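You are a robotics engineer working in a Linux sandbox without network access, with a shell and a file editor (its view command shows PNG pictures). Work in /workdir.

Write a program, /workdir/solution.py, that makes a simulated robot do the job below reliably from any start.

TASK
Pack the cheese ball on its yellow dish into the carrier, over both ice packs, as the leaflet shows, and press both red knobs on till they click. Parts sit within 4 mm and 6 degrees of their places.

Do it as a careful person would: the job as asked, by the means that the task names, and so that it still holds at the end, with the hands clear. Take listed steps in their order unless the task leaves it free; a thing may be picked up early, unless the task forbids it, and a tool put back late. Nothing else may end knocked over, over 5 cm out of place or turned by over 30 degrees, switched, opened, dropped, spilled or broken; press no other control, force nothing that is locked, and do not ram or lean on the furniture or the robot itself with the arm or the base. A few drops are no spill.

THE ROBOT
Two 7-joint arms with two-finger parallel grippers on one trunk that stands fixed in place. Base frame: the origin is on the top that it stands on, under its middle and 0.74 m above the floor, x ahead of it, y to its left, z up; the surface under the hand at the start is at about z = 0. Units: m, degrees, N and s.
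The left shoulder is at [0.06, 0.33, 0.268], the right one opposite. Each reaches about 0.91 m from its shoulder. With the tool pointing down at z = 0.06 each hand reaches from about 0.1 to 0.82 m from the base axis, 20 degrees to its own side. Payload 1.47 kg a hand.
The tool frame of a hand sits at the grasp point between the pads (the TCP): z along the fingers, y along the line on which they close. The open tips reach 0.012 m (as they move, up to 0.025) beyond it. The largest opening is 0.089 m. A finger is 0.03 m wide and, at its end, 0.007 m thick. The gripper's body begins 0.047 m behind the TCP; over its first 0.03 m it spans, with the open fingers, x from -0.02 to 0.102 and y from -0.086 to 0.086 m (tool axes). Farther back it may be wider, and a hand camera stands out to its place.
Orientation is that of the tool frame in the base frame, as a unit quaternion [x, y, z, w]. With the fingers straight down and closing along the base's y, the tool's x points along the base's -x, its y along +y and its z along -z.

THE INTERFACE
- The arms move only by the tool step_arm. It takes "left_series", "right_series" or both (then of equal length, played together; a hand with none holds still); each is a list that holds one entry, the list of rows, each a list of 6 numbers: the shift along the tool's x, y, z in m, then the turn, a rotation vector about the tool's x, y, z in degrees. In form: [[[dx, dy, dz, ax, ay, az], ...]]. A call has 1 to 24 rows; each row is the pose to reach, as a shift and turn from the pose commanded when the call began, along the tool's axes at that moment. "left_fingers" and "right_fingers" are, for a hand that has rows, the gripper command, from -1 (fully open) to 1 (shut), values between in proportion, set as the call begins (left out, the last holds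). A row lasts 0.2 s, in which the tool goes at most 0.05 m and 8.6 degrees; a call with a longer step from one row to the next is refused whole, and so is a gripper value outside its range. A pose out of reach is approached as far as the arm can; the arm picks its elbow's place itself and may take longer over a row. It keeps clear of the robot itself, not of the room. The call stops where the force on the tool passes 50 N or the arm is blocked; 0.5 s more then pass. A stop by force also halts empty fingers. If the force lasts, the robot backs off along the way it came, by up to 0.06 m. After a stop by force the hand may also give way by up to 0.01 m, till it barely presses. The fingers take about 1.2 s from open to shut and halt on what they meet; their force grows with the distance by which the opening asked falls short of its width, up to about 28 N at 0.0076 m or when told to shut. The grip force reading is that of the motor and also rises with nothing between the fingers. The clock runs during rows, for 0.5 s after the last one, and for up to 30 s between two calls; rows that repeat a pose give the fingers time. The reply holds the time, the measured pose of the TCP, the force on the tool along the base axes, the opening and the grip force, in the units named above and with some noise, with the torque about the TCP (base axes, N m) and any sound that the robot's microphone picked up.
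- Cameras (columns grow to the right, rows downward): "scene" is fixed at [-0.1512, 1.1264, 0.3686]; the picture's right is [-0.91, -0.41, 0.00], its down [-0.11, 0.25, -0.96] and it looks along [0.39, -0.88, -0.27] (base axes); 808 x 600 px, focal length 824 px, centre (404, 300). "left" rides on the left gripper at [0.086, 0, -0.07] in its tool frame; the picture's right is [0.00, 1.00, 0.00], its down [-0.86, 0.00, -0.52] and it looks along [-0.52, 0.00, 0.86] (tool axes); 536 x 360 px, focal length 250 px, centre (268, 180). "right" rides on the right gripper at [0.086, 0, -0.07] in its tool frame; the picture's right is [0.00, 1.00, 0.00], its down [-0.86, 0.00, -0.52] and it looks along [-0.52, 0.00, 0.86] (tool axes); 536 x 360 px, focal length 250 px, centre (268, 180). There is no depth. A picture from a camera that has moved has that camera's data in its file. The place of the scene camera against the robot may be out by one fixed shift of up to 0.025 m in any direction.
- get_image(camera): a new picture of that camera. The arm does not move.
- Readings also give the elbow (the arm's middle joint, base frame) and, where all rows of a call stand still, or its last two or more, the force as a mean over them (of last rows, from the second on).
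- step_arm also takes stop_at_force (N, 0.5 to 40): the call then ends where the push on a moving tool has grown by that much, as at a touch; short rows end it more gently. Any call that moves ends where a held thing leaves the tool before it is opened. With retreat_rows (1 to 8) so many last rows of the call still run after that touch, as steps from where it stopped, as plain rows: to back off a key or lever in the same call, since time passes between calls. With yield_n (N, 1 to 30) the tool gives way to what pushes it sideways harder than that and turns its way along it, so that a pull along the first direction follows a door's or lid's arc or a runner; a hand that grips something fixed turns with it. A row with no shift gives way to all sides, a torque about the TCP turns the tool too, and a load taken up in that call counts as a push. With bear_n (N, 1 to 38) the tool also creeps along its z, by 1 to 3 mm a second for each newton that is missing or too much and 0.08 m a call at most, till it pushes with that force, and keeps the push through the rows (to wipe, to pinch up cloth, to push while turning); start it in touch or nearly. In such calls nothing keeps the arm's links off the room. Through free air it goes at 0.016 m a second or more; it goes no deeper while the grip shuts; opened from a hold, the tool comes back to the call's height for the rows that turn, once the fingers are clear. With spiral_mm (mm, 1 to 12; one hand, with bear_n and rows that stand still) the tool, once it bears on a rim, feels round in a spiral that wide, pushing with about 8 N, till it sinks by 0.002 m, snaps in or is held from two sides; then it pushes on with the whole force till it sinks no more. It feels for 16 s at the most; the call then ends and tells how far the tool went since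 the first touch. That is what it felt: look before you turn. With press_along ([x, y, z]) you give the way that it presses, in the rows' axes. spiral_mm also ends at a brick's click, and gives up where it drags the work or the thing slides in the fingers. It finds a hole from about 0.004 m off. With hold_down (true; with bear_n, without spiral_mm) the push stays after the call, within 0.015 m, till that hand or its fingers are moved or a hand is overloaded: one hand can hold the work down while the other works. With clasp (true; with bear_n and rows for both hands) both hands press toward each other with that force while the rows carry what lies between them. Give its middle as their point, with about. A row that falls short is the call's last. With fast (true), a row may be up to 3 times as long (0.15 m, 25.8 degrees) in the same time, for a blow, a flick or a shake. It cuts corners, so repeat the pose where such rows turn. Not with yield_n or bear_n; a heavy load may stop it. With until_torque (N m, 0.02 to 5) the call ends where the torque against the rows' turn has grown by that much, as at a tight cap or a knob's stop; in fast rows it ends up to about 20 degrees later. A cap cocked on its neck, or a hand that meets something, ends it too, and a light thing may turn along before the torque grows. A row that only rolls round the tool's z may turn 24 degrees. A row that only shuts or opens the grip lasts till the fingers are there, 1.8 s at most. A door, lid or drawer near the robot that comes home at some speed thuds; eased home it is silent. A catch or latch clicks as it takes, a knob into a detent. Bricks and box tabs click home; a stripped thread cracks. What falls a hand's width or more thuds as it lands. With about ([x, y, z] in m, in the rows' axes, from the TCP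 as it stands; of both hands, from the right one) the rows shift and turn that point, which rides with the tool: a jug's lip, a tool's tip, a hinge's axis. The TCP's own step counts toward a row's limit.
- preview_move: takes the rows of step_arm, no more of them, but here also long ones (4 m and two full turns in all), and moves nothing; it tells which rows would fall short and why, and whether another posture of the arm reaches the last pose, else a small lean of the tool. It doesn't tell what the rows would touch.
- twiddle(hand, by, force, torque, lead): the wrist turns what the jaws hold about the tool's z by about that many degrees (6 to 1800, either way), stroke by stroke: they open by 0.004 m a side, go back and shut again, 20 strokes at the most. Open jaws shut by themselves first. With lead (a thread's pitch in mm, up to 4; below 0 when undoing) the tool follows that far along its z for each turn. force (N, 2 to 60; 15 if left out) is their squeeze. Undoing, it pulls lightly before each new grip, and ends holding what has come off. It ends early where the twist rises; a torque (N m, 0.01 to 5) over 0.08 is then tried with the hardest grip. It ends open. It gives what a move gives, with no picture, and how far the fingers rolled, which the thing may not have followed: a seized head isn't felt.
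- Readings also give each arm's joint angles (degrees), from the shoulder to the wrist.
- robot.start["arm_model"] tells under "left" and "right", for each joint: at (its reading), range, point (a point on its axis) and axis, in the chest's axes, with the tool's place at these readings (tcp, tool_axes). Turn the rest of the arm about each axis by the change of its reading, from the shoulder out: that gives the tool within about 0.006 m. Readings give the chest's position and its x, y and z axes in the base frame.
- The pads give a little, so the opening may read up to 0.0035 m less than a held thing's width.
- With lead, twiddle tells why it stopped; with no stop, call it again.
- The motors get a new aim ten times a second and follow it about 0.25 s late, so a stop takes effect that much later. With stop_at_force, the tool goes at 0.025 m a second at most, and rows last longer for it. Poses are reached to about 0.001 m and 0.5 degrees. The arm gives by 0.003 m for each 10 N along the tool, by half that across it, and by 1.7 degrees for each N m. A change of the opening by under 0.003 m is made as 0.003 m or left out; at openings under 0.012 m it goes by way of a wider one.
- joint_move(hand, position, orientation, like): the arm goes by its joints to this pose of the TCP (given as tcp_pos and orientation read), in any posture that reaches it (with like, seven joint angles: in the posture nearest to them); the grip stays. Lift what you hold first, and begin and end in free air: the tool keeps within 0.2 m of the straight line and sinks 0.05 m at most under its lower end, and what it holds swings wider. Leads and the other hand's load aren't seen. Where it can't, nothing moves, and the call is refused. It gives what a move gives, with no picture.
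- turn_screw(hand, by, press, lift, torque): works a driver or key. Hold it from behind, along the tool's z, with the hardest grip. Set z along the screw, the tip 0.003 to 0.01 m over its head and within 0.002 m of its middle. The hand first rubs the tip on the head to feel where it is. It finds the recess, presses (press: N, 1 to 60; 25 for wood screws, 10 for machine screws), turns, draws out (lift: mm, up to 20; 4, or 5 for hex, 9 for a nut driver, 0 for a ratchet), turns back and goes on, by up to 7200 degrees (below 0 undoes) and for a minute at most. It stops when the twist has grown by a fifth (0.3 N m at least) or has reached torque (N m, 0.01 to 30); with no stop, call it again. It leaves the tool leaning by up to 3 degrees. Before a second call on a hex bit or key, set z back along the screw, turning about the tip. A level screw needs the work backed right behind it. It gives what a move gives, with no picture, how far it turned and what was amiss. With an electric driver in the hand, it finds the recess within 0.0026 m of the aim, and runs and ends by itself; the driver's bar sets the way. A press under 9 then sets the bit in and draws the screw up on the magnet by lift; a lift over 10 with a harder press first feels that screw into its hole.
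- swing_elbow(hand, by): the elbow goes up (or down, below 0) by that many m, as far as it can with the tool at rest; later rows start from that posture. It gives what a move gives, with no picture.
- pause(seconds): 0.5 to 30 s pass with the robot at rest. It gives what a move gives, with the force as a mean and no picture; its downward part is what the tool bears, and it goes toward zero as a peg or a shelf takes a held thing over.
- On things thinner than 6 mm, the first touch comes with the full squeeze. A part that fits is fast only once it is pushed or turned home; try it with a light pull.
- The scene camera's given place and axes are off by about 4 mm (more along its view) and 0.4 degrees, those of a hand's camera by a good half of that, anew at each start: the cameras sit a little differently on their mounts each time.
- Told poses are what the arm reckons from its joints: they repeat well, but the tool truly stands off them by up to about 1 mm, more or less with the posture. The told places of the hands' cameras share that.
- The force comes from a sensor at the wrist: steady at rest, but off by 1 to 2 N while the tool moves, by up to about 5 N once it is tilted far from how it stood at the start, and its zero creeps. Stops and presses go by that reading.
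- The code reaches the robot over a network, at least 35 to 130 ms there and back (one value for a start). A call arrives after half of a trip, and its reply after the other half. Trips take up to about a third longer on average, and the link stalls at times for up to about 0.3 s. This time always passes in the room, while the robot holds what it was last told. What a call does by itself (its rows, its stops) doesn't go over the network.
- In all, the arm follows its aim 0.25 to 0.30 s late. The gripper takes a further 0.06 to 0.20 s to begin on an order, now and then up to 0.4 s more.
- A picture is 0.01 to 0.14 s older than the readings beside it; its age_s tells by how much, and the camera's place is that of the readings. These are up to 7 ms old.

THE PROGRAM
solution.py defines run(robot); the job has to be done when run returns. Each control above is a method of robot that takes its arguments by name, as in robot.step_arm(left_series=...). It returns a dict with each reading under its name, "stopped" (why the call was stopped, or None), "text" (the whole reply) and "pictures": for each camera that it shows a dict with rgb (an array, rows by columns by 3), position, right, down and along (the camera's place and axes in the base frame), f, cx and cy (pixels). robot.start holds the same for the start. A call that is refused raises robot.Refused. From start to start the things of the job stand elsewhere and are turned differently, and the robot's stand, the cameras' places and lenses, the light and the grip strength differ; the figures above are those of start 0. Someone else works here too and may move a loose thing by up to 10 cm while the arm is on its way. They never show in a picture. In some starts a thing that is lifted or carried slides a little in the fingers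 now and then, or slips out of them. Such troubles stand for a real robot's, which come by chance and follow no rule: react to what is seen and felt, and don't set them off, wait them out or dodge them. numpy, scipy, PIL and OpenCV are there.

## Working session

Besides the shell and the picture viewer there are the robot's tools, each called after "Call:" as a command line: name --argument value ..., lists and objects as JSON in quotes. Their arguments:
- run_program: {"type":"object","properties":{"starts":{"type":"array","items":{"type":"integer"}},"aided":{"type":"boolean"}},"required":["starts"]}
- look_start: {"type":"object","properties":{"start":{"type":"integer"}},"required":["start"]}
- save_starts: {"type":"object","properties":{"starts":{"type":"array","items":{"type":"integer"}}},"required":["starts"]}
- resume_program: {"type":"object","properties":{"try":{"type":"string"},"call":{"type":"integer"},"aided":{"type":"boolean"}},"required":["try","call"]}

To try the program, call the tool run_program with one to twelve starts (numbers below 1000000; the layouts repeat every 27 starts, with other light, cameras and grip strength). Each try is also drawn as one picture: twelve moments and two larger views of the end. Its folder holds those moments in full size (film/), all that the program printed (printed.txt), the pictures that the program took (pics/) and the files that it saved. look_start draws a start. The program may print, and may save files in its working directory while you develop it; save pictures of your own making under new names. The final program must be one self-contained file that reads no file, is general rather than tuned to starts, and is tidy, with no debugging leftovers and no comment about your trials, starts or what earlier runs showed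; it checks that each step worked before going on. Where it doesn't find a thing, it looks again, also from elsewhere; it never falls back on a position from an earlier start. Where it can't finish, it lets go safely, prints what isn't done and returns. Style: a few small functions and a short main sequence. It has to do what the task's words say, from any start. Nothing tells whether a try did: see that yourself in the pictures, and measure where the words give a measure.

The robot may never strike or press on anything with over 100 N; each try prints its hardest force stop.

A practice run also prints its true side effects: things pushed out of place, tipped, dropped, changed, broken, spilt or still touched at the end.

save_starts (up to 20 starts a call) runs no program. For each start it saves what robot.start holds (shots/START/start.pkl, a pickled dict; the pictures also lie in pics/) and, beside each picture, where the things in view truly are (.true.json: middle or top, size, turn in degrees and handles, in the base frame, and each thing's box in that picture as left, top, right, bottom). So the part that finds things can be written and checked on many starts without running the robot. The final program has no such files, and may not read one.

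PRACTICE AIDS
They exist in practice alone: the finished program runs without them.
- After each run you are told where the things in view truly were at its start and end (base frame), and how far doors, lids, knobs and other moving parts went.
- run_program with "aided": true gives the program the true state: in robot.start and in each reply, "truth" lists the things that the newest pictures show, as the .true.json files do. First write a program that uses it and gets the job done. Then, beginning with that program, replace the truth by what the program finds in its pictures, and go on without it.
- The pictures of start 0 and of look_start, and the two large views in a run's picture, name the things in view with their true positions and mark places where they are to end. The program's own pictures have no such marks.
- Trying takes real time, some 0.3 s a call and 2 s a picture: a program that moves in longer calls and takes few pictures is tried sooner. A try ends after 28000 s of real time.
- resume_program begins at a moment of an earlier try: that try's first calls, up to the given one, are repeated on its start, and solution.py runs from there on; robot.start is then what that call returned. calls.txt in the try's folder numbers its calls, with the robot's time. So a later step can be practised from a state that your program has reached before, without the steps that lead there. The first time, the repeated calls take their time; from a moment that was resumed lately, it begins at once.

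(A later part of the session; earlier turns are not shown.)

```bash
cd /workdir && cat src/f_cell.py src/g_job.py
```

```text
# ---------------------------------------------------------------- the workplace

TABLE = box((-9, 9), (-9, 9), (-1, 0))
POLE = np.vstack([beads((0, 0, 0), (0, 0, .06), .045), beads((-.07, 0, .09), (.04, 0, .09), .025),
                  beads((0, 0, .1), (-.14, 0, .65), .022)])
GLANCE = PARKED - (0, 0, 0, 0, 0, 22, 0)
# Further places from which the right hand can look; the left hand takes their mirror images.
LOOKOUTS = [pose(.35, -.15, .42, 90) @ DOWN, pose(.3, -.45, .42, 135) @ DOWN, pose(.4, -.25, .35, 0) @ DOWN]


def furniture(far, right, left):
    """The walls beyond two of the table's edges, and the counter with the microwave beside the third."""
    return [box((far, 9), (-9, 9), (-1, 9)), box((-9, 9), (-9, right), (-1, 9)),
            box((far - .63, 9), (left - .02, 9), (-1, .17)), box((far - .54, 9), (left + .1, 9), (0, .47))]


class Cell:
    """The arms, the room, and what is known of the parts."""

    def __init__(self, robot):
        self.arms = [Arm(robot, side) for side in ("left", "right")]
        self.room, self.edges, self.base, self.loose, self.packed = [], None, None, [], []
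        self.todo = [(kind, seat) for kind in ORDER for seat in kind.seats]

    def contents(self):
        return [Part(kind, self.base.frame @ seat) for kind, seat in self.packed]

    def space(self, arm, part=None, at_base=False):
        """What an arm has to keep clear of; its fingers may go to the part and to the base that it works on."""
        carrier = [self.base] + self.contents() if self.base else []
        work = (carrier if at_base else []) + [other for other in self.loose if other is part]
        rest = [other for other in carrier + self.loose if other not in work]
        other = self.arms[arm is self.arms[0]]
        return dict(solid=self.room + [b for each in rest for b in each.boxes()],
                    work=[TABLE] + [b for each in work for b in each.boxes()],
                    robot=np.vstack([POLE, *other.spheres(other.joints)]))

    def on_table(self, frame, margin=0.0):
        far, right, left = self.edges
        return margin - .06 < frame[0, 3] < far - margin and right + margin < frame[1, 3] < left - margin

    def on_base(self, part):
        return part.frame[2, 3] > .002 and gap(part.frame, self.base.frame)[0] < .15

    def overviews(self):
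        """Parks both arms and yields ever more pictures of the table."""
        def look(arm):
            view = arm.look()
            if arm.held:
                view.hide(arm.held)
            return view
        for arm in self.arms:
            arm.travel([PARKED], self.space(arm))
        views = []
        for arm in self.arms:
            if not arm.held and arm.opening < WIDE_OPEN - .005:
                arm.set_fingers(WIDE_OPEN)
            arm.swing(GLANCE)
            views.append(look(arm))
            arm.swing(PARKED)
            views.append(look(arm))
        yield views
        for lookout in LOOKOUTS:
            for arm in self.arms:
                cost, run = arm.station([arm.mirror @ lookout @ arm.mirror], self.space(arm), arm.opening, arm.load)
                if cost < 1:
                    arm.travel(run, self.space(arm))
                    views.append(look(arm))
                    arm.travel([PARKED], self.space(arm))
            yield views

    def find_room(self, views):
        for leaflet in detect(views, LEAFLET, 1, lambda frame: True):
            for view in views:
                view.hide(leaflet)
            self.leaflet, self.edges = leaflet, table_edges(views)
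            self.room = furniture(*self.edges) + leaflet.boxes()

    def find_base(self, views):
        covers = [kind for kind, _ in self.packed] + [part.kind for part in self.loose if self.on_base(part)]
        found = detect(views, CLOSED if DOME in covers else BASE, 1, self.on_table)
        if found and self.base:
            self.base.frame = min(found[0].twins(), key=lambda frame: gap(frame, self.base.frame)[1])
        elif found:
            self.base = found[0]
        return bool(found)

    def find_loose(self, views):
        """Finds the parts that are still to be packed; returns the kinds of which some do not show."""
        for view, part in itertools.product(views, [self.base, *self.contents()]):
            view.hide(part)
        self.loose, missing = [part for part in self.loose if self.on_base(part)], []
        for kind in ORDER:
            count = sum(each is kind for each, _ in self.todo) - sum(part.kind is kind for part in self.loose)
            found = detect(views, kind, count, self.on_table) if count else []
            self.loose += found
            missing += [kind] * (count - len(found))
        return missing

    def survey(self, thorough=False):
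        """Finds the room, the base and the loose parts, looking from more places while some do not show."""
        missing = [LEAFLET]
        for views in itertools.islice(self.overviews(), thorough, None):
            views = copy.deepcopy(views)
            if not self.room:
                self.find_room(views)
            if self.room:
                for view in views:
                    view.hide(self.leaflet)
                if not self.find_base(views):
                    missing = [BASE]
                else:
                    missing = [] if any(arm.held for arm in self.arms) else self.find_loose(views)
            if not missing:
                return
        if not self.base:
            raise Trouble(f"the {missing[0].name} is nowhere to be seen")

    def free_spots(self, kind):
        """Poses on the table where a part could be set down, the roomiest and most central first."""
        obstacles = self.space(self.arms[0])["solid"] + [box((-9, .15), (-9, 9), (-1, 1))]
        spots = []
        for x, y, yaw in itertools.product(np.arange(.2, .55, .04), np.arange(-.5, .51, .04),
                                           range(0, kind.period, 45)):
            room = box_distance(kind.beads(pose(x, y, 0, yaw))[:, :3], obstacles).min()
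            if room > .025 and self.on_table(pose(x, y), .12):
                spots.append((abs(y) - 4 * min(room, .08), x, y, yaw))
        return [pose(x, y, 0, yaw) for _, x, y, yaw in sorted(spots)]


# ---------------------------------------------------------------- planning

NEAR = .03      # the height over a part, or over its place, from which the last look is taken


@dataclass
class Berth:
    """Where a part is taken up or put down, with the postures at cruising height and just above it."""
    cost: float
    frame: np.ndarray = None
    postures: np.ndarray = None
    seat: np.ndarray = None     # the same frame as seen from the base, if it is a seat


@dataclass
class Transfer:
    cost: float
    arm: Arm
    part: Part
    hold: np.ndarray
    source: Berth
    goal: Berth


def vantage(tool, kind):
    """The pose over a seat from which the base is seen well."""
    return pose(*kind.back * tool[:2, 0], kind.lift) @ tool


def berth(arm, kind, hold, places, space, opening):
    """The one of these places (frame, seat) at which the arm stands best with this hold."""
    best, load = Berth(np.inf), kind.beads(inv(hold))
    for frame, seat in places:
        hover = raised(frame @ hold, kind.lift) if seat is None else vantage(frame @ hold, kind)
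        cost, run = arm.station([frame @ hold, hover, arm.top_of(hover, load)], space, opening)
        if cost < best.cost:
            best = Berth(cost, frame, run[:0:-1], seat)
    return best


def cheapest(cell, parts, places):
    """The easiest transfer of one of these parts to one of these places, or None."""
    best, kind, at_base = None, parts[0].kind, places[0][1] is not None
    for arm, part in itertools.product(cell.arms, parts):
        if part.held and arm.held is not part:
            continue
        for cost, hold in [(0, inv(part.frame))] if part.held else kind.holds():
            if best and cost > best.cost:
                break
            source = Berth(0) if part.held else berth(
                arm, kind, hold, [(frame, None) for frame in part.twins()],
                cell.space(arm, part, cell.on_base(part)), kind.ajar)
            if source.cost < np.inf:
                goal = berth(arm, kind, hold, places, cell.space(arm, part, at_base), kind.width + kind.slack)
                if cost + source.cost + goal.cost < (best.cost if best else np.inf):
                    best = Transfer(cost + source.cost + goal.cost, arm, part, hold, source, goal)
    return best


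def plan(cell, by_table=False):
    """The next transfer: to a seat, or else to a spot on the table from which a seat can be reached."""
    kind = cell.todo[0][0]
    parts = [arm.held for arm in cell.arms if arm.held] or [part for part in cell.loose if part.kind is kind]
    if not parts:
        raise Trouble(f"the {kind.name} is nowhere to be seen")
    seats = [(cell.base.frame @ seat @ pose(yaw=yaw), seat @ pose(yaw=yaw))
             for each, seat in cell.todo if each is kind for yaw in kind.turns]
    direct = None if by_table else cheapest(cell, parts, seats)
    if direct:
        return direct
    for spot in cell.free_spots(kind)[:40]:
        there = Part(kind, spot)
        transfer = cheapest(cell, parts, [(frame, None) for frame in there.twins()])
        if transfer and cheapest(cell, [there], seats):
            return transfer
    raise Trouble(f"the {kind.name} cannot be brought to its place")


# ---------------------------------------------------------------- handling

def follow(views, spreads, screens=()):
    """Corrects the poses of parts from close by, and checks that they are about where they were."""
    before = {part: part.frame for part in spreads}
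    shares = fit(views[-1:], spreads, screens, (22, 14, 8, 5, 3, 2))
    for part in spreads:
        if shares[part] < .25 or gap(part.frame, before[part])[0] > .025:
            part.frame = before[part]
            raise Trouble(f"the {part.kind.name} is not where it was")
    if len(views) > 1:
        fit(views, spreads, screens, (4, 3, 2))


def track_slide(view, part):
    """Looks whether a held part has slid or swung in the fingers, and if so finds its new pose."""
    firm = Part(part.kind, part.frame, held=True)
    shares = {part: fit([view], {firm: IN_HAND})[firm] + .15}
    if shares[part] < 1:
        for x, z, swing in itertools.product((0, -.012, .012), (0, .008), (0, -7, 7, -18, 18, -35, 35)):
            slid = Part(part.kind, pose(x, 0, z, pitch=swing) @ part.frame, held=True)
            shares.update(fit([view], {slid: SLIDING}, (), (16, 8, 4, 2)))
    part.frame = max(shares, key=shares.get).frame


def leeway(arms, part):
    """The shift that takes a part off the foot of an arm, if it lies against one."""
    for arm in arms:
        away = part.kind.beads(part.frame)[:, :2] - arm.root[:2, 3]
        away = away[np.linalg.norm(away, axis=1).argmin()]
        if np.linalg.norm(away) < .085:
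            return pose(*.012 * away / np.linalg.norm(away))
    return pose()


def pick(cell, transfer):
    arm, part, hold, kind = transfer.arm, transfer.part, transfer.hold, transfer.part.kind
    part.frame = transfer.source.frame
    arm.set_fingers(kind.ajar)
    arm.travel(transfer.source.postures, cell.space(arm, part, cell.on_base(part)))
    hover, views = arm.at, [arm.look()]
    follow(views, {part: RESTING})
    arm.glide(raised(part.frame @ hold, kind.lift), raised(part.frame @ hold, NEAR))
    views.append(arm.look())
    follow(views, {part: RESTING})
    tool = part.frame @ hold
    if not arm.glide(raised(tool, NEAR), tool, stride=.005, stop_at_force=8):
        arm.set_fingers(0)
    if abs(arm.opening - kind.width) > .003:
        arm.set_fingers(kind.ajar)
        arm.glide(raised(tool, kind.lift))
        raise Trouble(f"the fingers missed the {kind.name}")
    away = leeway(cell.arms, part) @ arm.at
    cell.loose.remove(part)
    arm.held, part.frame, part.held = part, inv(hold), True
    arm.glide(raised(away, .003), raised(away, kind.lift), stride=.008)


def lower(arm, frame):
    """Lowers what the hand holds to this frame till it touches; returns how far above the frame it stopped."""
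    tool = frame @ inv(arm.held.frame)
    arm.glide(raised(tool, NEAR), raised(tool, -.01), stride=.002, stop_at_force=5)
    return arm.at[2, 3] - tool[2, 3]


def release(arm):
    part, arm.held = arm.held, None
    part.frame, part.held = arm.at @ part.frame, False
    arm.set_fingers(part.kind.width + part.kind.slack)
    arm.glide(raised(arm.at, part.kind.lift), vantage(arm.at, part.kind), stride=.008)


def press(arm):
    """Presses straight down, harder each time, till a click is heard."""
    for force in (12, 24, 37):
        if not clicked(arm):
            arm.step(np.zeros((10, 6)), bear_n=force, press_along=(-arm.at[2, :3]).tolist())
    return clicked(arm)


def clicked(arm):
    return "snap" in arm.heard or "click" in arm.heard


def seat(cell, transfer):
    """Brings the held part down into its seat, by sight, and tells whether it went home."""
    arm, part, kind = transfer.arm, transfer.part, transfer.part.kind
    base, views = Part(replace(BASE, pieces=kind.guide), cell.base.frame), []
    for height in (kind.lift, NEAR):
        views.append(arm.look())
        track_slide(views[-1], part)
        follow(views, {part: IN_HAND, base: RESTING}, [part])
        tool = base.frame @ transfer.goal.seat @ inv(part.frame)
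        if height > NEAR:
            arm.glide(raised(tool, height), raised(tool, NEAR))
    cell.base.frame, arm.heard = base.frame, ""
    above = lower(arm, base.frame @ transfer.goal.seat)
    if press(arm) if kind is KNOB and above < .011 else above < .004:
        return True
    arm.glide(raised(tool, kind.lift), vantage(tool, kind))
    return False


def inspect(cell, transfer):
    """Looks whether a part that was let go sits in its seat, and books it as packed if so."""
    part, kind = transfer.part, transfer.part.kind
    base = Part(replace(BASE, pieces=kind.guide), cell.base.frame)
    part.frame = base.frame @ transfer.goal.seat
    follow([transfer.arm.look()], {part: ASKEW, base: RESTING}, [part])
    shift, angle = gap(part.frame, base.frame @ transfer.goal.seat)
    cell.base.frame = base.frame
    if shift > .004 or (angle > 5 and kind is not KNOB):
        cell.loose.append(part)
        raise Trouble(f"the {kind.name} sits {1000 * shift:.0f} mm and {angle:.0f} degrees off its place")
    index = min((i for i, (each, _) in enumerate(cell.todo) if each is kind),
                key=lambda i: gap(cell.todo[i][1], transfer.goal.seat)[0])
    cell.packed.append(cell.todo.pop(index))


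def place(cell, transfer):
    arm, part, goal = transfer.arm, transfer.part, transfer.goal
    arm.travel(goal.postures, cell.space(arm, at_base=goal.seat is not None))
    if goal.seat is None:
        track_slide(arm.look(), part)
        lower(arm, goal.frame)
        release(arm)
    elif any(seat(cell, transfer) for _ in range(3)):
        release(arm)
        inspect(cell, transfer)
    else:
        raise Trouble(f"the {part.kind.name} does not go home")


def pack_next(cell):
    """Packs the part that is next in turn, starting afresh after each mishap."""
    left = len(cell.todo)
    for attempt in range(8):
        try:
            cell.survey(thorough=attempt > 2)
            transfer = plan(cell, by_table=attempt % 3 == 2 and any(arm.held for arm in cell.arms))
            if not transfer.part.held:
                pick(cell, transfer)
            place(cell, transfer)
        except Trouble as trouble:
            print(f"Trying again: {trouble}.")
        if len(cell.todo) < left:
            return
    raise Trouble(f"the {cell.todo[0][0].name} could not be packed")


def withdraw(cell):
    """Sets down what is still held and parks the arms."""
    for arm in cell.arms:
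        try:
            if arm.held:
                place(cell, plan(cell, by_table=True))
        except Trouble:
            if arm.held:
                arm.glide(raised(arm.at, -arm.at[2, 3]), stop_at_force=5)
                release(arm)
        try:
            arm.travel([PARKED], cell.space(arm))
        except Trouble as trouble:
            print(f"Could not park: {trouble}.")


def run(robot):
    cell = Cell(robot)
    try:
        while cell.todo:
            pack_next(cell)
        print("The carrier is packed and both knobs have clicked.")
    except Trouble as trouble:
        print(f"Giving up: {trouble}. Not packed: {', '.join(kind.name for kind, _ in cell.todo)}.")
    withdraw(cell)
```

```bash
cd /workdir && cat dev/hook.py && cat dev/rv.py && ls runs/012_start2 && grep -E 'FIT|LOWER|SLID|=====|!!|SURVEY' runs/012_start2/log.txt | tail -70 | cut -c1-220
```

```text
# ---- dev hooks
import pickle as _pk, traceback as _tb
_LOG=open('log.txt','w')
def log(*a):
    print(*a,file=_LOG); _LOG.flush()
np.set_printoptions(precision=4,suppress=True,linewidth=200)
_KN={'carrier base':'base','ice pack':'ice pack','carrier shelf':'shelf','cheese ball dish':'dish','carrier dome':'dome','locking knob':'knob','leaflet':'leaflet'}
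_MID={'base':.0305,'ice pack':.011,'shelf':.018,'dish':.047,'dome':.068,'knob':.011}
class Spy:
    def __init__(s,robot): s._r=robot; s.start=robot.start; s.Refused=robot.Refused; s.n=0; s.shots=[]; s.fits=[]; s.last=robot.start; s.truth=None
    def __getattr__(s,name):
        f=getattr(s._r,name)
        def g(**k):
            s.n+=1
            try: r=f(**k)
            except s.Refused as e:
                log(s.n,name,'REFUSED',e,{a:b for a,b in k.items() if 'series' not in a}); raise
            side=k.get('hand') or k.get('camera') or ('left' if 'left_series' in k else 'right')
            if name=='get_image':
                log(s.n,name,side,'shot',len(s.shots)); s.truth=r.get('truth')
                s.shots.append(dict(n=s.n,side=side,pic=dict(r['pictures'][side]),truth=r.get('truth'),rd={a:b for a,b in s.last.items() if a not in('pictures','text','truth','arm_model')}))
                return r
            s.last=r
            extra=[l[:110] for l in r['text'].split('\n') if not l.startswith(('hardest','stops so','left_','right_','clock','chest','left joints','right joints','head pan','truth'))]
            dq=np.abs(np.array(k['like'])-r[side+'_joint angles']).max().round(1) if 'like' in k else ''
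            if 'like' in k:
                e=[chain(np.array(q,float))[3][0] for q in (k['like'],r[side+'_joint angles'])]; dq=f"{dq} de {1000*np.linalg.norm(e[0]-e[1]):.0f}"
            log(s.n,f"{r['clock']:.1f}",name[:4],side[0],r[side+'_tcp_pos'],*(('q',np.round(r[side+'_joint angles']).astype(int).tolist(),dq) if 'like' in k else ()),'F',r[side+'_wrist_force'],*(('M',r[side+'_wrist_torque'],'w',r[side+'_gripper_width'],r[side+'_finger_force']) if 'like' not in k else ()),{a:(round(b,3) if isinstance(b,float) else b) for a,b in k.items() if a not in('left_series','right_series','hand','position','orientation','like','press_along')} or '',extra or '')
            return r
        return g
    def dump(s):
        for sh in s.shots: sh['pic']['rgb']=cv2.imencode('.png',sh['pic']['rgb'])[1]
        _pk.dump((s.shots,s.fits),open('shots.pkl','wb'))
_SPY=None
def _err(part,tool):
    fr=tool@part.frame if part.held else part.frame
    T=[t for t in _SPY.truth or () if _KN.get(t['name'])==part.kind.name]
    if not T: return ''
    c=carry(fr,(0,0,_MID[part.kind.name])); t=min(T,key=lambda t:np.linalg.norm(c-t['centre']))
    return f"err {np.round(1000*(c-t['centre']),1)} yaw {wrap(yaw_of(fr)-t['yaw'],180) if part.kind is not KNOB else 0:.1f} tilt {np.degrees(np.arccos(min(fr[2,2],1))):.1f}/{t.get('tilt')}"
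_look=Arm.look
def _look2(self):
    v=_look(self); v.shot=len(_SPY.shots)-1; return v
Arm.look=_look2
_fit,_follow=fit,follow
def follow(views,spreads,screens=()):
    global fit
    def f2(views,spreads,screens=(),*a,**k):
        b={p:p.frame for p in spreads}; sh=_fit(views,spreads,screens,*a,**k)
        _SPY.fits.append(dict(shots=[v.shot for v in views],parts=[(p.kind.name,b[p],p.frame,p.held) for p in spreads]))
        for p in spreads:
            d=inv(b[p])@p.frame
            log(f"  FIT{len(_SPY.fits)-1} {p.kind.name}{' held' if p.held else ''} share {sh[p]:.2f} moved {np.round(1000*d[:3,3],1)} {np.round(Rotation.from_matrix(d[:3,:3]).as_rotvec(degrees=True),1)}",_err(p,views[-1].tool))
        return sh
    fit=f2
    try: return _follow(views,spreads,screens)
    finally: fit=_fit
_ts=track_slide
def track_slide(view,part):
    b=part.frame; _ts(view,part)
    if part.frame is not b:
        d=part.frame@inv(b); log('  SLID',part.kind.name,np.round(1000*d[:3,3],1),np.round(Rotation.from_matrix(d[:3,:3]).as_rotvec(degrees=True),1),'shot',view.shot,'before',_err(Part(part.kind,b,True),view.tool),'after',_err(part,view.tool))
_lower=lower
def lower(arm,frame,*a,**k):
    r=_lower(arm,frame,*a,**k); log(f'  LOWER {arm.held.kind.name} above {1000*r:.1f}'); return r
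_plan=plan
def plan(cell,*a,**k):
    log('  SURVEY',[(p.kind.name,*np.round(p.frame[:2,3],3).tolist(),round(yaw_of(p.frame))) for p in [cell.base]+cell.loose],np.round(cell.edges,3) if len(cell.todo)==7 else '')
    t=_plan(cell,*a,**k); log('=====',t.part.kind.name,t.arm.side,'cost',round(t.cost,2),'lean',np.degrees(np.arcsin(t.hold[2,0])).round(),'TO TABLE' if t.goal.seat is None else ''); return t
_print=print
def print(*a,**k):
    _print(*a,**k)
    if not k: _print('!!',*a,file=_LOG)
_run=run
def run(robot):
    global _SPY
    _SPY=Spy(robot)
    try: _run(_SPY)
    except Exception: log('!!',_tb.format_exc()); raise
    finally: _SPY.dump()
exec(open('dev/sv.py').read())
KN={k.name:k for k in ORDER+(BASE,)}
class Run:
    def __init__(s,name):
        s.shots,s.fits=pickle.load(open(f'runs/{name}/shots.pkl','rb')); s.name=name
    def view(s,i):
        sh=dict(s.shots[i]); sh['pic']=dict(sh['pic'],rgb=cv2.imdecode(sh['pic']['rgb'],1)); return mkview(sh)
    def fit(s,i,after=True):
        f=s.fits[i]; P=[Part(KN[n],(b if after else a).copy(),h) for n,a,b,h in f['parts']]
        if len(P)>1: P[1].kind=replace(BASE,pieces=P[0].kind.guide)
        return [s.view(j) for j in f['shots']],P
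def fitdraw(V,P,spreads,sc=1,gain=1.2,reaches=(22,14,8,5,3,2)):
    """fit, then draw with the estimated camera error applied"""
    sh=fit(V,dict(zip(P,spreads)),P[:1] if len(P)>1 else (),reaches)
    v=copy.copy(V[-1]); v.camera=v.camera@nudge(fit.errors[v.side]); 
    im=cv2.resize(np.clip(v.rgb[...,::-1]*gain,0,255).astype(np.uint8),None,fx=sc,fy=sc,interpolation=cv2.INTER_CUBIC)
    for k,p in enumerate(P):
        pc=lambda q:[(c,carry(inv(v.camera)@(v.tool@q.frame if q.held else q.frame),x)) for c,x in q.kind.pieces]
        for col,pts,sp,n in outline(v,pc(p)+([('cover',x) for c,x in pc(P[0]) if c!='clear'] if k else [])):
            for q,e in zip(sp,edge_offsets(v,col,sp,n,4)): cv2.circle(im,tuple(np.round((q+.5)*sc-.5).astype(int).tolist()),0,(0,255,0) if abs(e)<1.3 else (0,255,255) if abs(e)<9 else (0,0,255),-1 if sc<1.5 else 2)
    cv2.putText(im,' '.join(f'{sh[p]:.2f}' for p in P),(5,20),0,.6,(0,0,255),2)
    return im
exec(src('e').replace("    shares = {}\n    for part in spreads:\n","    fit.errors={k:values[slots[k]] for k in ('left','right')}\n    shares = {}\n    for part in spreads:\n"))
calls.txt
film
film.png
log.txt
pics
printed.txt
shots.pkl
solution.py
  FIT77 knob held share 1.00 moved [-0.1 -0.  -0. ] [-0. -0. -0.] err [-7.1 -0.8  4.9] yaw 0.0 tilt 0.3/5
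  FIT77 base share 0.32 moved [-0.  -0.4  0. ] [ 0.   0.  -0.1] err [ 0.4 -0.2 -0.3] yaw 0.4 tilt 0.0/0
  LOWER knob above 19.9
  FIT78 knob held share 0.79 moved [ 0.1 -0.   0. ] [-0. -0. -0.] err [-6.6 -0.8  5.1] yaw 0.0 tilt 0.2/4
  FIT78 base share 0.44 moved [-0.9  0.2  0. ] [ 0.  -0.   0.1] err [-0.5 -0.1 -0.3] yaw 0.5 tilt 0.0/0
  FIT79 knob held share 1.00 moved [-0.1 -0.   0. ] [-0. -0. -0.] err [-6.2 -0.6  5.5] yaw 0.0 tilt 0.5/4
  FIT79 base share 0.47 moved [1.3 0.3 0. ] [ 0.  0. -0.] err [ 0.8  0.4 -0.3] yaw 0.5 tilt 0.0/0
  FIT80 knob held share 1.00 moved [-0.2 -0.  -0.1] [-0.  0. -0.] err [-6.5 -0.6  5.4] yaw 0.0 tilt 0.5/4
  FIT80 base share 0.29 moved [-0.2 -0.   0. ] [0. 0. 0.] err [ 0.6  0.3 -0.3] yaw 0.5 tilt 0.0/0
  LOWER knob above 20.1
!! Trying again: the knob does not go home.
  SURVEY [('base', 0.289, -0.138, 9)] 
===== knob left cost 0.04 lean -15.0 TO TABLE
  LOWER knob above 6.0
  SURVEY [('base', 0.288, -0.139, 9), ('knob', 0.273, 0.062, 1)] 
===== knob left cost 0.82 lean -10.0 
  FIT81 knob share 0.91 moved [-2.2  1.5  0. ] [-0.  0.  0.] err [ 1.5 -0.1  0. ] yaw 0.0 tilt 0.0/0
  FIT82 knob share 0.52 moved [0.  0.1 0. ] [-0.  0. -0.] err [ 1.4 -0.2  0. ] yaw 0.0 tilt 0.0/0
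  FIT83 knob share 0.65 moved [-1.1  0.1  0.1] [-0.  0. -0.] err [ 2.4 -0.6  0.1] yaw 0.0 tilt 0.0/0
  SLID knob [ 4.9 -0.  -4.4] [ 0.  -7.3 -0. ] shot 121 before err [-2.3  0.2  0.3] yaw 0.0 tilt 0.2/0 after err [-4.9 -0.3  4.6] yaw 0.0 tilt 7.2/0
  FIT84 knob held share 0.86 moved [ 0.2 -0.   0.1] [-0. -0.  0.] err [-4.7 -0.3  4.7] yaw 0.0 tilt 7.2/0
  FIT84 base share 0.45 moved [-2.   0.4  0. ] [ 0.  -0.   0.1] err [-0.9 -0.2 -0.3] yaw 0.5 tilt 0.0/0
  FIT85 knob held share 0.85 moved [ 0.2 -0.   0.1] [-0. -0.  0.] err [-3.6 -0.8  5. ] yaw 0.0 tilt 0.0/7
  FIT85 base share 0.56 moved [1.3 0.1 0. ] [ 0.  0. -0.] err [ 0.4  0.1 -0.3] yaw 0.5 tilt 0.0/0
  FIT86 knob held share 0.86 moved [ 0.1 -0.   0.1] [-0. -0. -0.] err [-3.5 -0.8  5. ] yaw 0.0 tilt 0.0/7
  FIT86 base share 0.36 moved [0.1 0.1 0. ] [0. 0. 0.] err [ 0.5  0.3 -0.3] yaw 0.5 tilt 0.0/0
  LOWER knob above 18.1
  FIT87 knob held share 0.75 moved [-0.1 -0.   0.1] [-0.  0. -0.] err [-3.7 -1.   5.1] yaw 0.0 tilt 0.0/7
  FIT87 base share 0.44 moved [-0.5 -0.   0. ] [0.  0.  0.1] err [ 0.   0.2 -0.3] yaw 0.6 tilt 0.0/0
  FIT88 knob held share 0.86 moved [ 0.1 -0.   0. ] [-0. -0. -0.] err [-4.4 -0.8  4.5] yaw 0.0 tilt 0.1/7
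  FIT88 base share 0.65 moved [ 0.7 -0.2  0. ] [ 0.   0.  -0.1] err [ 0.7  0.1 -0.3] yaw 0.4 tilt 0.0/0
  FIT89 knob held share 0.86 moved [-0. -0.  0.] [-0.  0. -0.] err [-4.4 -0.8  4.6] yaw 0.0 tilt 0.1/7
  FIT89 base share 0.48 moved [-0.  -0.2  0. ] [ 0.  0. -0.] err [ 0.8 -0.2 -0.3] yaw 0.4 tilt 0.0/0
  LOWER knob above 17.7
  FIT90 knob held share 0.76 moved [-0.1 -0.   0.1] [-0.  0.  0.] err [-3.6 -0.6  5.1] yaw 0.0 tilt 0.1/8
  FIT90 base share 0.44 moved [-0.7  0.1  0. ] [0.  0.  0.1] err [ 0.  -0.2 -0.3] yaw 0.5 tilt 0.0/0
  FIT91 knob held share 0.86 moved [ 0. -0.  0.] [-0.  0. -0.] err [-4.  -0.3  5.6] yaw 0.0 tilt 0.1/8
  FIT91 base share 0.61 moved [0.7 0.2 0. ] [ 0.  0. -0.] err [ 0.6  0.2 -0.3] yaw 0.5 tilt 0.0/0
  FIT92 knob held share 0.86 moved [-0. -0.  0.] [-0.  0. -0.] err [-4.  -0.3  5.6] yaw 0.0 tilt 0.1/8
  FIT92 base share 0.48 moved [-0.  -0.2  0. ] [0. 0. 0.] err [ 0.6 -0.  -0.3] yaw 0.5 tilt 0.0/0
  LOWER knob above 17.5
!! Trying again: the knob does not go home.
  SURVEY [('base', 0.289, -0.139, 9)] 
===== knob left cost 1.43 lean -3.0 
  FIT93 knob held share 0.72 moved [ 0. -0.  0.] [0. 0. 0.] err [-4.2 -1.1  4.9] yaw 0.0 tilt 0.2/8
  FIT93 base share 0.43 moved [-2.  -0.4  0. ] [0.  0.  0.1] err [ 0.1 -0.4 -0.4] yaw 0.4 tilt 0.0/0
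  FIT94 knob held share 0.89 moved [-0.1 -0.   0. ] [-0.  0. -0.] err [-4.  -0.5  4.5] yaw 0.0 tilt 0.4/8
  FIT94 base share 0.59 moved [0.7 0.2 0. ] [ 0.  0. -0.] err [ 0.8 -0.1 -0.4] yaw 0.3 tilt 0.0/0
  FIT95 knob held share 0.89 moved [-0.1 -0.   0. ] [-0.  0. -0.] err [-4.  -0.6  4.5] yaw 0.0 tilt 0.4/8
  FIT95 base share 0.51 moved [-0.1  0.3  0. ] [0.  0.  0.1] err [ 0.7  0.1 -0.4] yaw 0.4 tilt 0.0/0
  LOWER knob above 17.6
  FIT96 knob held share 0.69 moved [-0.2 -0.   0. ] [-0.  0. -0.] err [-4.4 -0.6  5.5] yaw 0.0 tilt 0.3/7
  FIT96 base share 0.41 moved [-0.9 -0.1  0. ] [0.  0.  0.1] err [-0.2 -0.1 -0.4] yaw 0.5 tilt 0.0/0
  FIT97 knob held share 0.86 moved [ 0.1 -0.   0. ] [-0. -0. -0.] err [-4.  -0.9  5.1] yaw 0.0 tilt 0.4/8
  FIT97 base share 0.57 moved [1.  0.1 0. ] [ 0.  0. -0.] err [ 0.8  0.2 -0.3] yaw 0.5 tilt 0.0/0
  FIT98 knob held share 0.86 moved [ 0.1 -0.   0. ] [-0. -0.  0.] err [-3.9 -0.9  5.1] yaw 0.0 tilt 0.4/8
  FIT98 base share 0.34 moved [0.1 0.  0. ] [0. 0. 0.] err [ 0.9  0.3 -0.3] yaw 0.5 tilt 0.0/0
  LOWER knob above 18.0
  FIT99 knob held share 0.72 moved [-0.2 -0.   0. ] [-0.  0. -0.] err [-3.7 -1.3  4.9] yaw 0.0 tilt 0.3/8
  FIT99 base share 0.43 moved [-0.7 -0.3  0. ] [0. 0. 0.] err [ 0.2 -0.1 -0.3] yaw 0.5 tilt 0.0/0
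  FIT100 knob held share 0.83 moved [ 0. -0.  0.] [ 0.  0. -0.] err [-4.1 -1.4  5. ] yaw 0.0 tilt 0.4/8
  FIT100 base share 0.62 moved [ 0.8 -0.1  0. ] [ 0.   0.  -0.1] err [ 1.1 -0.1 -0.3] yaw 0.4 tilt 0.0/0
  FIT101 knob held share 0.83 moved [-0. -0.  0.] [-0.  0.  0.] err [-4.1 -1.4  5. ] yaw 0.0 tilt 0.4/8
  FIT101 base share 0.39 moved [-0.  -0.1  0. ] [0. 0. 0.] err [ 1.1 -0.1 -0.3] yaw 0.5 tilt 0.0/0
  LOWER knob above 18.2
!! Trying again: the knob does not go home.
!! Giving up: the knob could not be packed. Not packed: knob.
  SURVEY [('base', 0.288, -0.139, 9)] 
===== knob left cost 0.04 lean -3.0 TO TABLE
  LOWER knob above 6.3
```

```bash
cd /workdir && cat dev/sv.py | head -60; grep -nE 'SLID|=====|!!|LOWER' runs/012_start2/log.txt | cut -c1-230
```

```text
import sys,pickle,json,numpy as np,cv2
sys.path.insert(0,'dev'); from truth import KIND
from rect import tile
def src(*names): 
    import glob
    return ''.join(open(f).read() for f in sorted(glob.glob('src/*.py')) if not names or f[4] in names)
exec(src())
np.set_printoptions(precision=3,suppress=True,linewidth=200)
class FA:
    def __init__(s,rd,side):
        s.side=side; s.held=None; s.heard=''; Arm.note(s,rd)
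def mkview(sh): return View(sh['pic'],FA(sh['rd'],sh['side']))
def sv_truth(s,S=None):
    S=S or pickle.load(open(f'dev/sv/{s}.pkl','rb')); th={}
    for t in [t for sh in S for t in sh['truth']]+[t for c in('scene','left','right') for t in json.load(open(f'shots/{s}/pics/000_{c}.true.json'))['things']]:
        if t['name'] in KIND: th[(t['name'],tuple(t['centre']))]=t
    return [(KIND[t['name']],t['centre'][0],t['centre'][1],t['yaw']) for t in th.values()]
def survey(s):
    S=pickle.load(open(f'dev/sv/{s}.pkl','rb'))
    return [mkview(sh) for sh in S],sv_truth(s,S)
def draw(view,parts,sc=1.5,crop=None,gain=1.2):
    im=cv2.resize(np.clip(view.rgb[...,::-1]*gain,0,255).astype(np.uint8),None,fx=sc,fy=sc,interpolation=cv2.INTER_CUBIC)
    for p in parts:
        for col,pts,sp,n in outline(view,[(c,carry(inv(view.camera)@(view.tool@p.frame if p.held else p.frame),k)) for c,k in p.kind.pieces]):
            o=edge_offsets(view,col,sp,n,3)
            for q,e in zip(sp,o): cv2.circle(im,tuple(np.round((q+.5)*sc-.5).astype(int).tolist()),0,(0,255,0) if abs(e)<1.2 else (0,255,255) if abs(e)<9 else (0,0,255),-1 if sc<1.5 else 2)
    if crop is not None:
        p=parts[0]; c=view.pixels(carry(inv(view.camera)@(view.tool@p.frame if p.held else p.frame),(0,0,.01)))*sc
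        im=cv2.getRectSubPix(im,crop,tuple(c.tolist()))
    return im
K={'base':BASE,'pack':PACK,'shelf':SHELF,'dish':DISH,'dome':DOME,'knob':KNOB,'leaflet':LEAFLET}
def truthparts(th): return [Part(K[k],pose(x,y,0,yaw+90)@pose(-.096) if k=='leaflet' else pose(x,y,0,yaw)) for k,x,y,yaw in th]
15:===== ice pack right cost 0.64 lean -0.0 
43:  LOWER ice pack above -0.7
62:===== ice pack left cost 4.86 lean 40.0 
91:  LOWER ice pack above 13.5
103:  LOWER ice pack above -0.9
122:===== shelf right cost 0.59 lean 10.0 
149:  LOWER shelf above 0.3
168:===== dish left cost 0.79 lean -10.0 
191:  SLID dish [ 0.4 -0.  -3.6] [ 0.  -1.5  0. ] shot 36 before err [ 2.9  0.5 -1. ] yaw -0.1 tilt 0.1/0 after err [3.7 0.6 4.2] yaw -0.1 tilt 1.4/0
197:  LOWER dish above 2.1
216:===== dome left cost 0.07 lean -0.0 
235:  SLID dome [-0.4  0.  -2.8] [-0.1  1.8 -0.3] shot 44 before err [-2.3 -0.2  0.3] yaw 0.2 tilt 0.4/1 after err [-4.1 -0.4  3.1] yaw 0.4 tilt 1.9/1
245:  LOWER dome above 2.5
263:===== knob right cost 1.59 lean -10.0 
282:  SLID knob [ 4.9 -0.  -2.1] [ 0.  -8.3 -0. ] shot 53 before err [ 2.7 -0.2  0.3] yaw 0.0 tilt 0.1/0 after err [ 4.6 -0.4  2.4] yaw 0.0 tilt 8.3/0
292:  LOWER knob above 8.4
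313:===== knob right cost 1.67 lean -30.0 TO TABLE
334:  LOWER knob above -0.1
350:===== knob left cost 0.81 lean -10.0 
369:  SLID knob [10.  -0.  -4.1] [  0.  -17.1  -0. ] shot 69 before err [-2.  -0.5  0.5] yaw 0.0 tilt 0.1/0 after err [-5.8 -1.2  5.2] yaw 0.0 tilt 17.0/0
379:  LOWER knob above 22.4
391:  LOWER knob above 19.7
403:  LOWER knob above 22.4
405:!! Trying again: the knob does not go home.
418:===== knob left cost 0.04 lean 7.0 TO TABLE
424:  LOWER knob above 9.6
450:===== knob left cost 0.83 lean -10.0 
469:  SLID knob [-0.6 -0.  -5.6] [ 0.   5.1 -0. ] shot 88 before err [-3.3  0.1  0.4] yaw 0.0 tilt 0.1/0 after err [-5.7 -0.3  5.7] yaw 0.0 tilt 5.1/0
479:  LOWER knob above 19.6
491:  LOWER knob above 19.4
503:  LOWER knob above 19.6
505:!! Trying again: the knob does not go home.
528:===== knob left cost 0.26 lean -15.0 
542:  LOWER knob above 20.0
554:  LOWER knob above 19.9
566:  LOWER knob above 20.1
568:!! Trying again: the knob does not go home.
591:===== knob left cost 0.04 lean -15.0 TO TABLE
597:  LOWER knob above 6.0
623:===== knob left cost 0.82 lean -10.0 
641:  SLID knob [ 4.9 -0.  -4.4] [ 0.  -7.3 -0. ] shot 121 before err [-2.3  0.2  0.3] yaw 0.0 tilt 0.2/0 after err [-4.9 -0.3  4.6] yaw 0.0 tilt 7.2/0
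651:  LOWER knob above 18.1
663:  LOWER knob above 17.7
675:  LOWER knob above 17.5
677:!! Trying again: the knob does not go home.
700:===== knob left cost 1.43 lean -3.0 
714:  LOWER knob above 17.6
726:  LOWER knob above 18.0
738:  LOWER knob above 18.2
740:!! Trying again: the knob does not go home.
741:!! Giving up: the knob could not be packed. Not packed: knob.
743:===== knob left cost 0.04 lean -3.0 TO TABLE
750:  LOWER knob above 6.3
```

```bash
cd /workdir && for s in 0 4 6 9 11; do echo "--- $s"; grep -nE 'SLID|=====|!!|LOWER' runs/012_start$s/log.txt | cut -c1-200; done
```

```text
--- 0
15:===== ice pack right cost 0.73 lean -0.0 
43:  LOWER ice pack above -0.8
62:===== ice pack left cost 1.35 lean -10.0 
90:  LOWER ice pack above -0.9
109:===== shelf right cost 0.32 lean -0.0 
119:!! Trying again: the shelf is not where it was.
133:===== shelf right cost 0.11 lean -0.0 
161:  LOWER shelf above -0.1
180:===== dish left cost 0.95 lean -20.0 
209:  LOWER dish above -0.9
228:===== dome left cost 0.08 lean -0.0 
255:  LOWER dome above -1.2
273:===== knob left cost 0.68 lean -10.0 
300:  LOWER knob above 0.4
321:===== knob right cost 1.65 lean -20.0 
351:  LOWER knob above 12.2
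363:  LOWER knob above 11.5
375:  LOWER knob above 10.4
383:!! The carrier is packed and both knobs have clicked.
--- 4
14:===== ice pack right cost 0.55 lean -0.0 
42:  LOWER ice pack above -0.9
61:===== ice pack left cost 1.29 lean -10.0 
88:  LOWER ice pack above -0.1
107:===== shelf left cost 0.07 lean -0.0 
134:  LOWER shelf above -0.1
153:===== dish left cost 0.57 lean -10.0 
180:  LOWER dish above 2.2
199:===== dome left cost 0.05 lean -0.0 
227:  LOWER dome above -0.1
245:===== knob left cost 0.8 lean -10.0 
274:  LOWER knob above 11.3
286:  LOWER knob above 1.8
307:===== knob right cost 3.04 lean -10.0 
338:  LOWER knob above 11.3
350:  LOWER knob above 11.0
358:!! The carrier is packed and both knobs have clicked.
--- 6
15:===== ice pack left cost 0.56 lean -0.0 
42:  LOWER ice pack above -0.4
61:===== ice pack right cost 0.88 lean -10.0 
71:!! Trying again: the ice pack is not where it was.
85:===== ice pack right cost 0.97 lean -0.0 
113:  LOWER ice pack above 0.5
132:===== shelf right cost 0.04 lean -0.0 
161:  LOWER shelf above -0.7
180:===== dish right cost 0.95 lean -0.0 
200:  SLID dish [-2.5 -0.   4.1] [0.  0.7 0. ] shot 39 before err [-0.2  0.5 -0.2] yaw 0.0 tilt 0.3/0 after err [-2.6  0.4 -5.1] yaw -0.0 tilt 0.9/0
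210:  LOWER dish above -0.9
229:===== dome left cost 0.1 lean -0.0 
256:  LOWER dome above 0.1
262:!! Trying again: the dome sits 4 mm and 1 degrees off its place.
276:===== dome right cost 0.04 lean -0.0 
302:  LOWER dome above 1.1
320:===== knob right cost 1.14 lean -20.0 
339:  SLID knob [17.8 -0.   4. ] [  0.  -33.2  -0. ] shot 66 before err [-0.1  0.5 -0.1] yaw 0.0 tilt 0.1/1 after err [ 3.   1.6 -1.2] yaw 0.0 tilt 33.1/1
349:  LOWER knob above 31.2
361:  LOWER knob above 27.6
364:  SLID knob [14.6 -0.  -7.1] [  0.  -14.9  -0. ] shot 70 before err [3.7 2.1 1.4] yaw 0.0 tilt 0.5/33 after err [9.2 4.3 9.8] yaw 0.0 tilt 15.0/33
371:!! Trying again: the base is not where it was.
384:===== knob right cost 0.05 lean 28.0 TO TABLE
390:  LOWER knob above 14.9
406:===== knob left cost 0.71 lean -10.0 
421:!! Trying again: the fingers missed the knob.
445:===== knob left cost 0.72 lean -10.0 
464:  SLID knob [-23.   -0.    7.3] [-0.  32.3  0. ] shot 91 before err [ 5.3  1.2 -2.2] yaw 0.0 tilt 0.2/89 after err [-5.6 -0.3 -4.1] yaw 0.0 tilt 32.4/89
469:  SLID knob [-8.   0.   9.7] [ 0.  -5.1 -0. ] shot 92 before err [-6.4 -1.3 -0.7] yaw 0.0 tilt 6.9/89 after err [-19.7  -3.1  -1.8] yaw 0.0 tilt 1.8/89
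475:  LOWER knob above 50.2
487:  LOWER knob above 45.8
499:  LOWER knob above 44.2
501:!! Trying again: the knob does not go home.
502:!! Trying again: there is no free way for the left arm.
503:!! Trying again: there is no free way for the left arm.
504:!! Trying again: there is no free way for the left arm.
505:!! Trying again: there is no free way for the left arm.
506:!! Giving up: the knob could not be packed. Not packed: knob, knob.
508:===== knob left cost 1.27 lean -38.0 TO TABLE
514:  LOWER knob above -0.3
--- 9
14:===== ice pack right cost 0.54 lean -0.0 
30:!! Trying again: the ice pack slipped out of the fingers.
76:===== ice pack right cost 1.03 lean 10.0 
103:  LOWER ice pack above 29.2
115:  LOWER ice pack above 28.7
127:  LOWER ice pack above 28.8
129:!! Trying again: the ice pack does not go home.
142:===== ice pack right cost 0.25 lean 11.0 TO TABLE
149:  LOWER ice pack above 4.6
198:===== ice pack left cost 0.47 lean -0.0 
225:  LOWER ice pack above 28.4
237:  LOWER ice pack above 32.1
249:  LOWER ice pack above 32.0
251:!! Trying again: the ice pack does not go home.
278:===== ice pack left cost 0.38 lean -1.0 
287:  SLID ice pack [-2.5 -0.  16.2] [0. 8. 0.] shot 52 before err [ 0.2  0.9 12.8] yaw 0.8 tilt 0.2/9 after err [ 0.3  0.8 -3.1] yaw 0.8 tilt 8.2/9
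293:  LOWER ice pack above 24.2
296:  SLID ice pack [-3.1  0.   2.4] [0.  7.4 0.2] shot 53 before err [ 0.4  2.2 -2.5] yaw 1.1 tilt 0.2/6 after err [ 0.4  0.9 -4.7] yaw 0.9 tilt 7.2/6
306:  LOWER ice pack above 25.3
309:  SLID ice pack [-1.8  0.   2.6] [0.  8.4 0. ] shot 55 before err [ 0.4  4.1 -0.7] yaw 0.5 tilt 0.1/7 after err [ 0.5  1.1 -3.6] yaw 0.4 tilt 8.5/7
312:!! Trying again: the base is not where it was.
328:!! Trying again: the ice pack slipped out of the fingers.
374:===== ice pack left cost 0.93 lean -0.0 
384:!! Trying again: the ice pack is not where it was.
431:===== ice pack left cost 0.44 lean -0.0 
459:  LOWER ice pack above 28.9
471:  LOWER ice pack above 28.9
483:  LOWER ice pack above 28.6
485:!! Trying again: the ice pack does not go home.
486:!! Giving up: the ice pack could not be packed. Not packed: ice pack, ice pack, shelf, dish, dome, knob, knob.
488:===== ice pack left cost 0.04 lean 1.0 TO TABLE
494:  LOWER ice pack above -0.7
--- 11
15:===== ice pack right cost 0.56 lean -0.0 
42:  LOWER ice pack above -0.3
61:===== ice pack left cost 0.57 lean -0.0 
88:  LOWER ice pack above -0.7
107:===== shelf right cost 0.58 lean -0.0 
136:  LOWER shelf above -0.2
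155:===== dish right cost 0.51 lean -10.0 
182:  LOWER dish above -0.9
201:===== dome right cost 0.27 lean -0.0 
229:  LOWER dome above -0.9
247:===== knob right cost 2.53 lean -0.0 
276:  LOWER knob above 1.9
298:===== knob right cost 3.36 lean -0.0 
309:!! Trying again: the knob is not where it was.
324:===== knob right cost 3.16 lean -0.0 
354:  LOWER knob above 12.7
366:  LOWER knob above 12.2
378:  LOWER knob above 11.6
380:!! Trying again: the knob does not go home.
393:===== knob right cost 0.09 lean 0.0 TO TABLE
399:  LOWER knob above -0.9
425:===== knob left cost 0.78 lean -10.0 
453:  LOWER knob above 10.5
461:!! The carrier is packed and both knobs have clicked.
```

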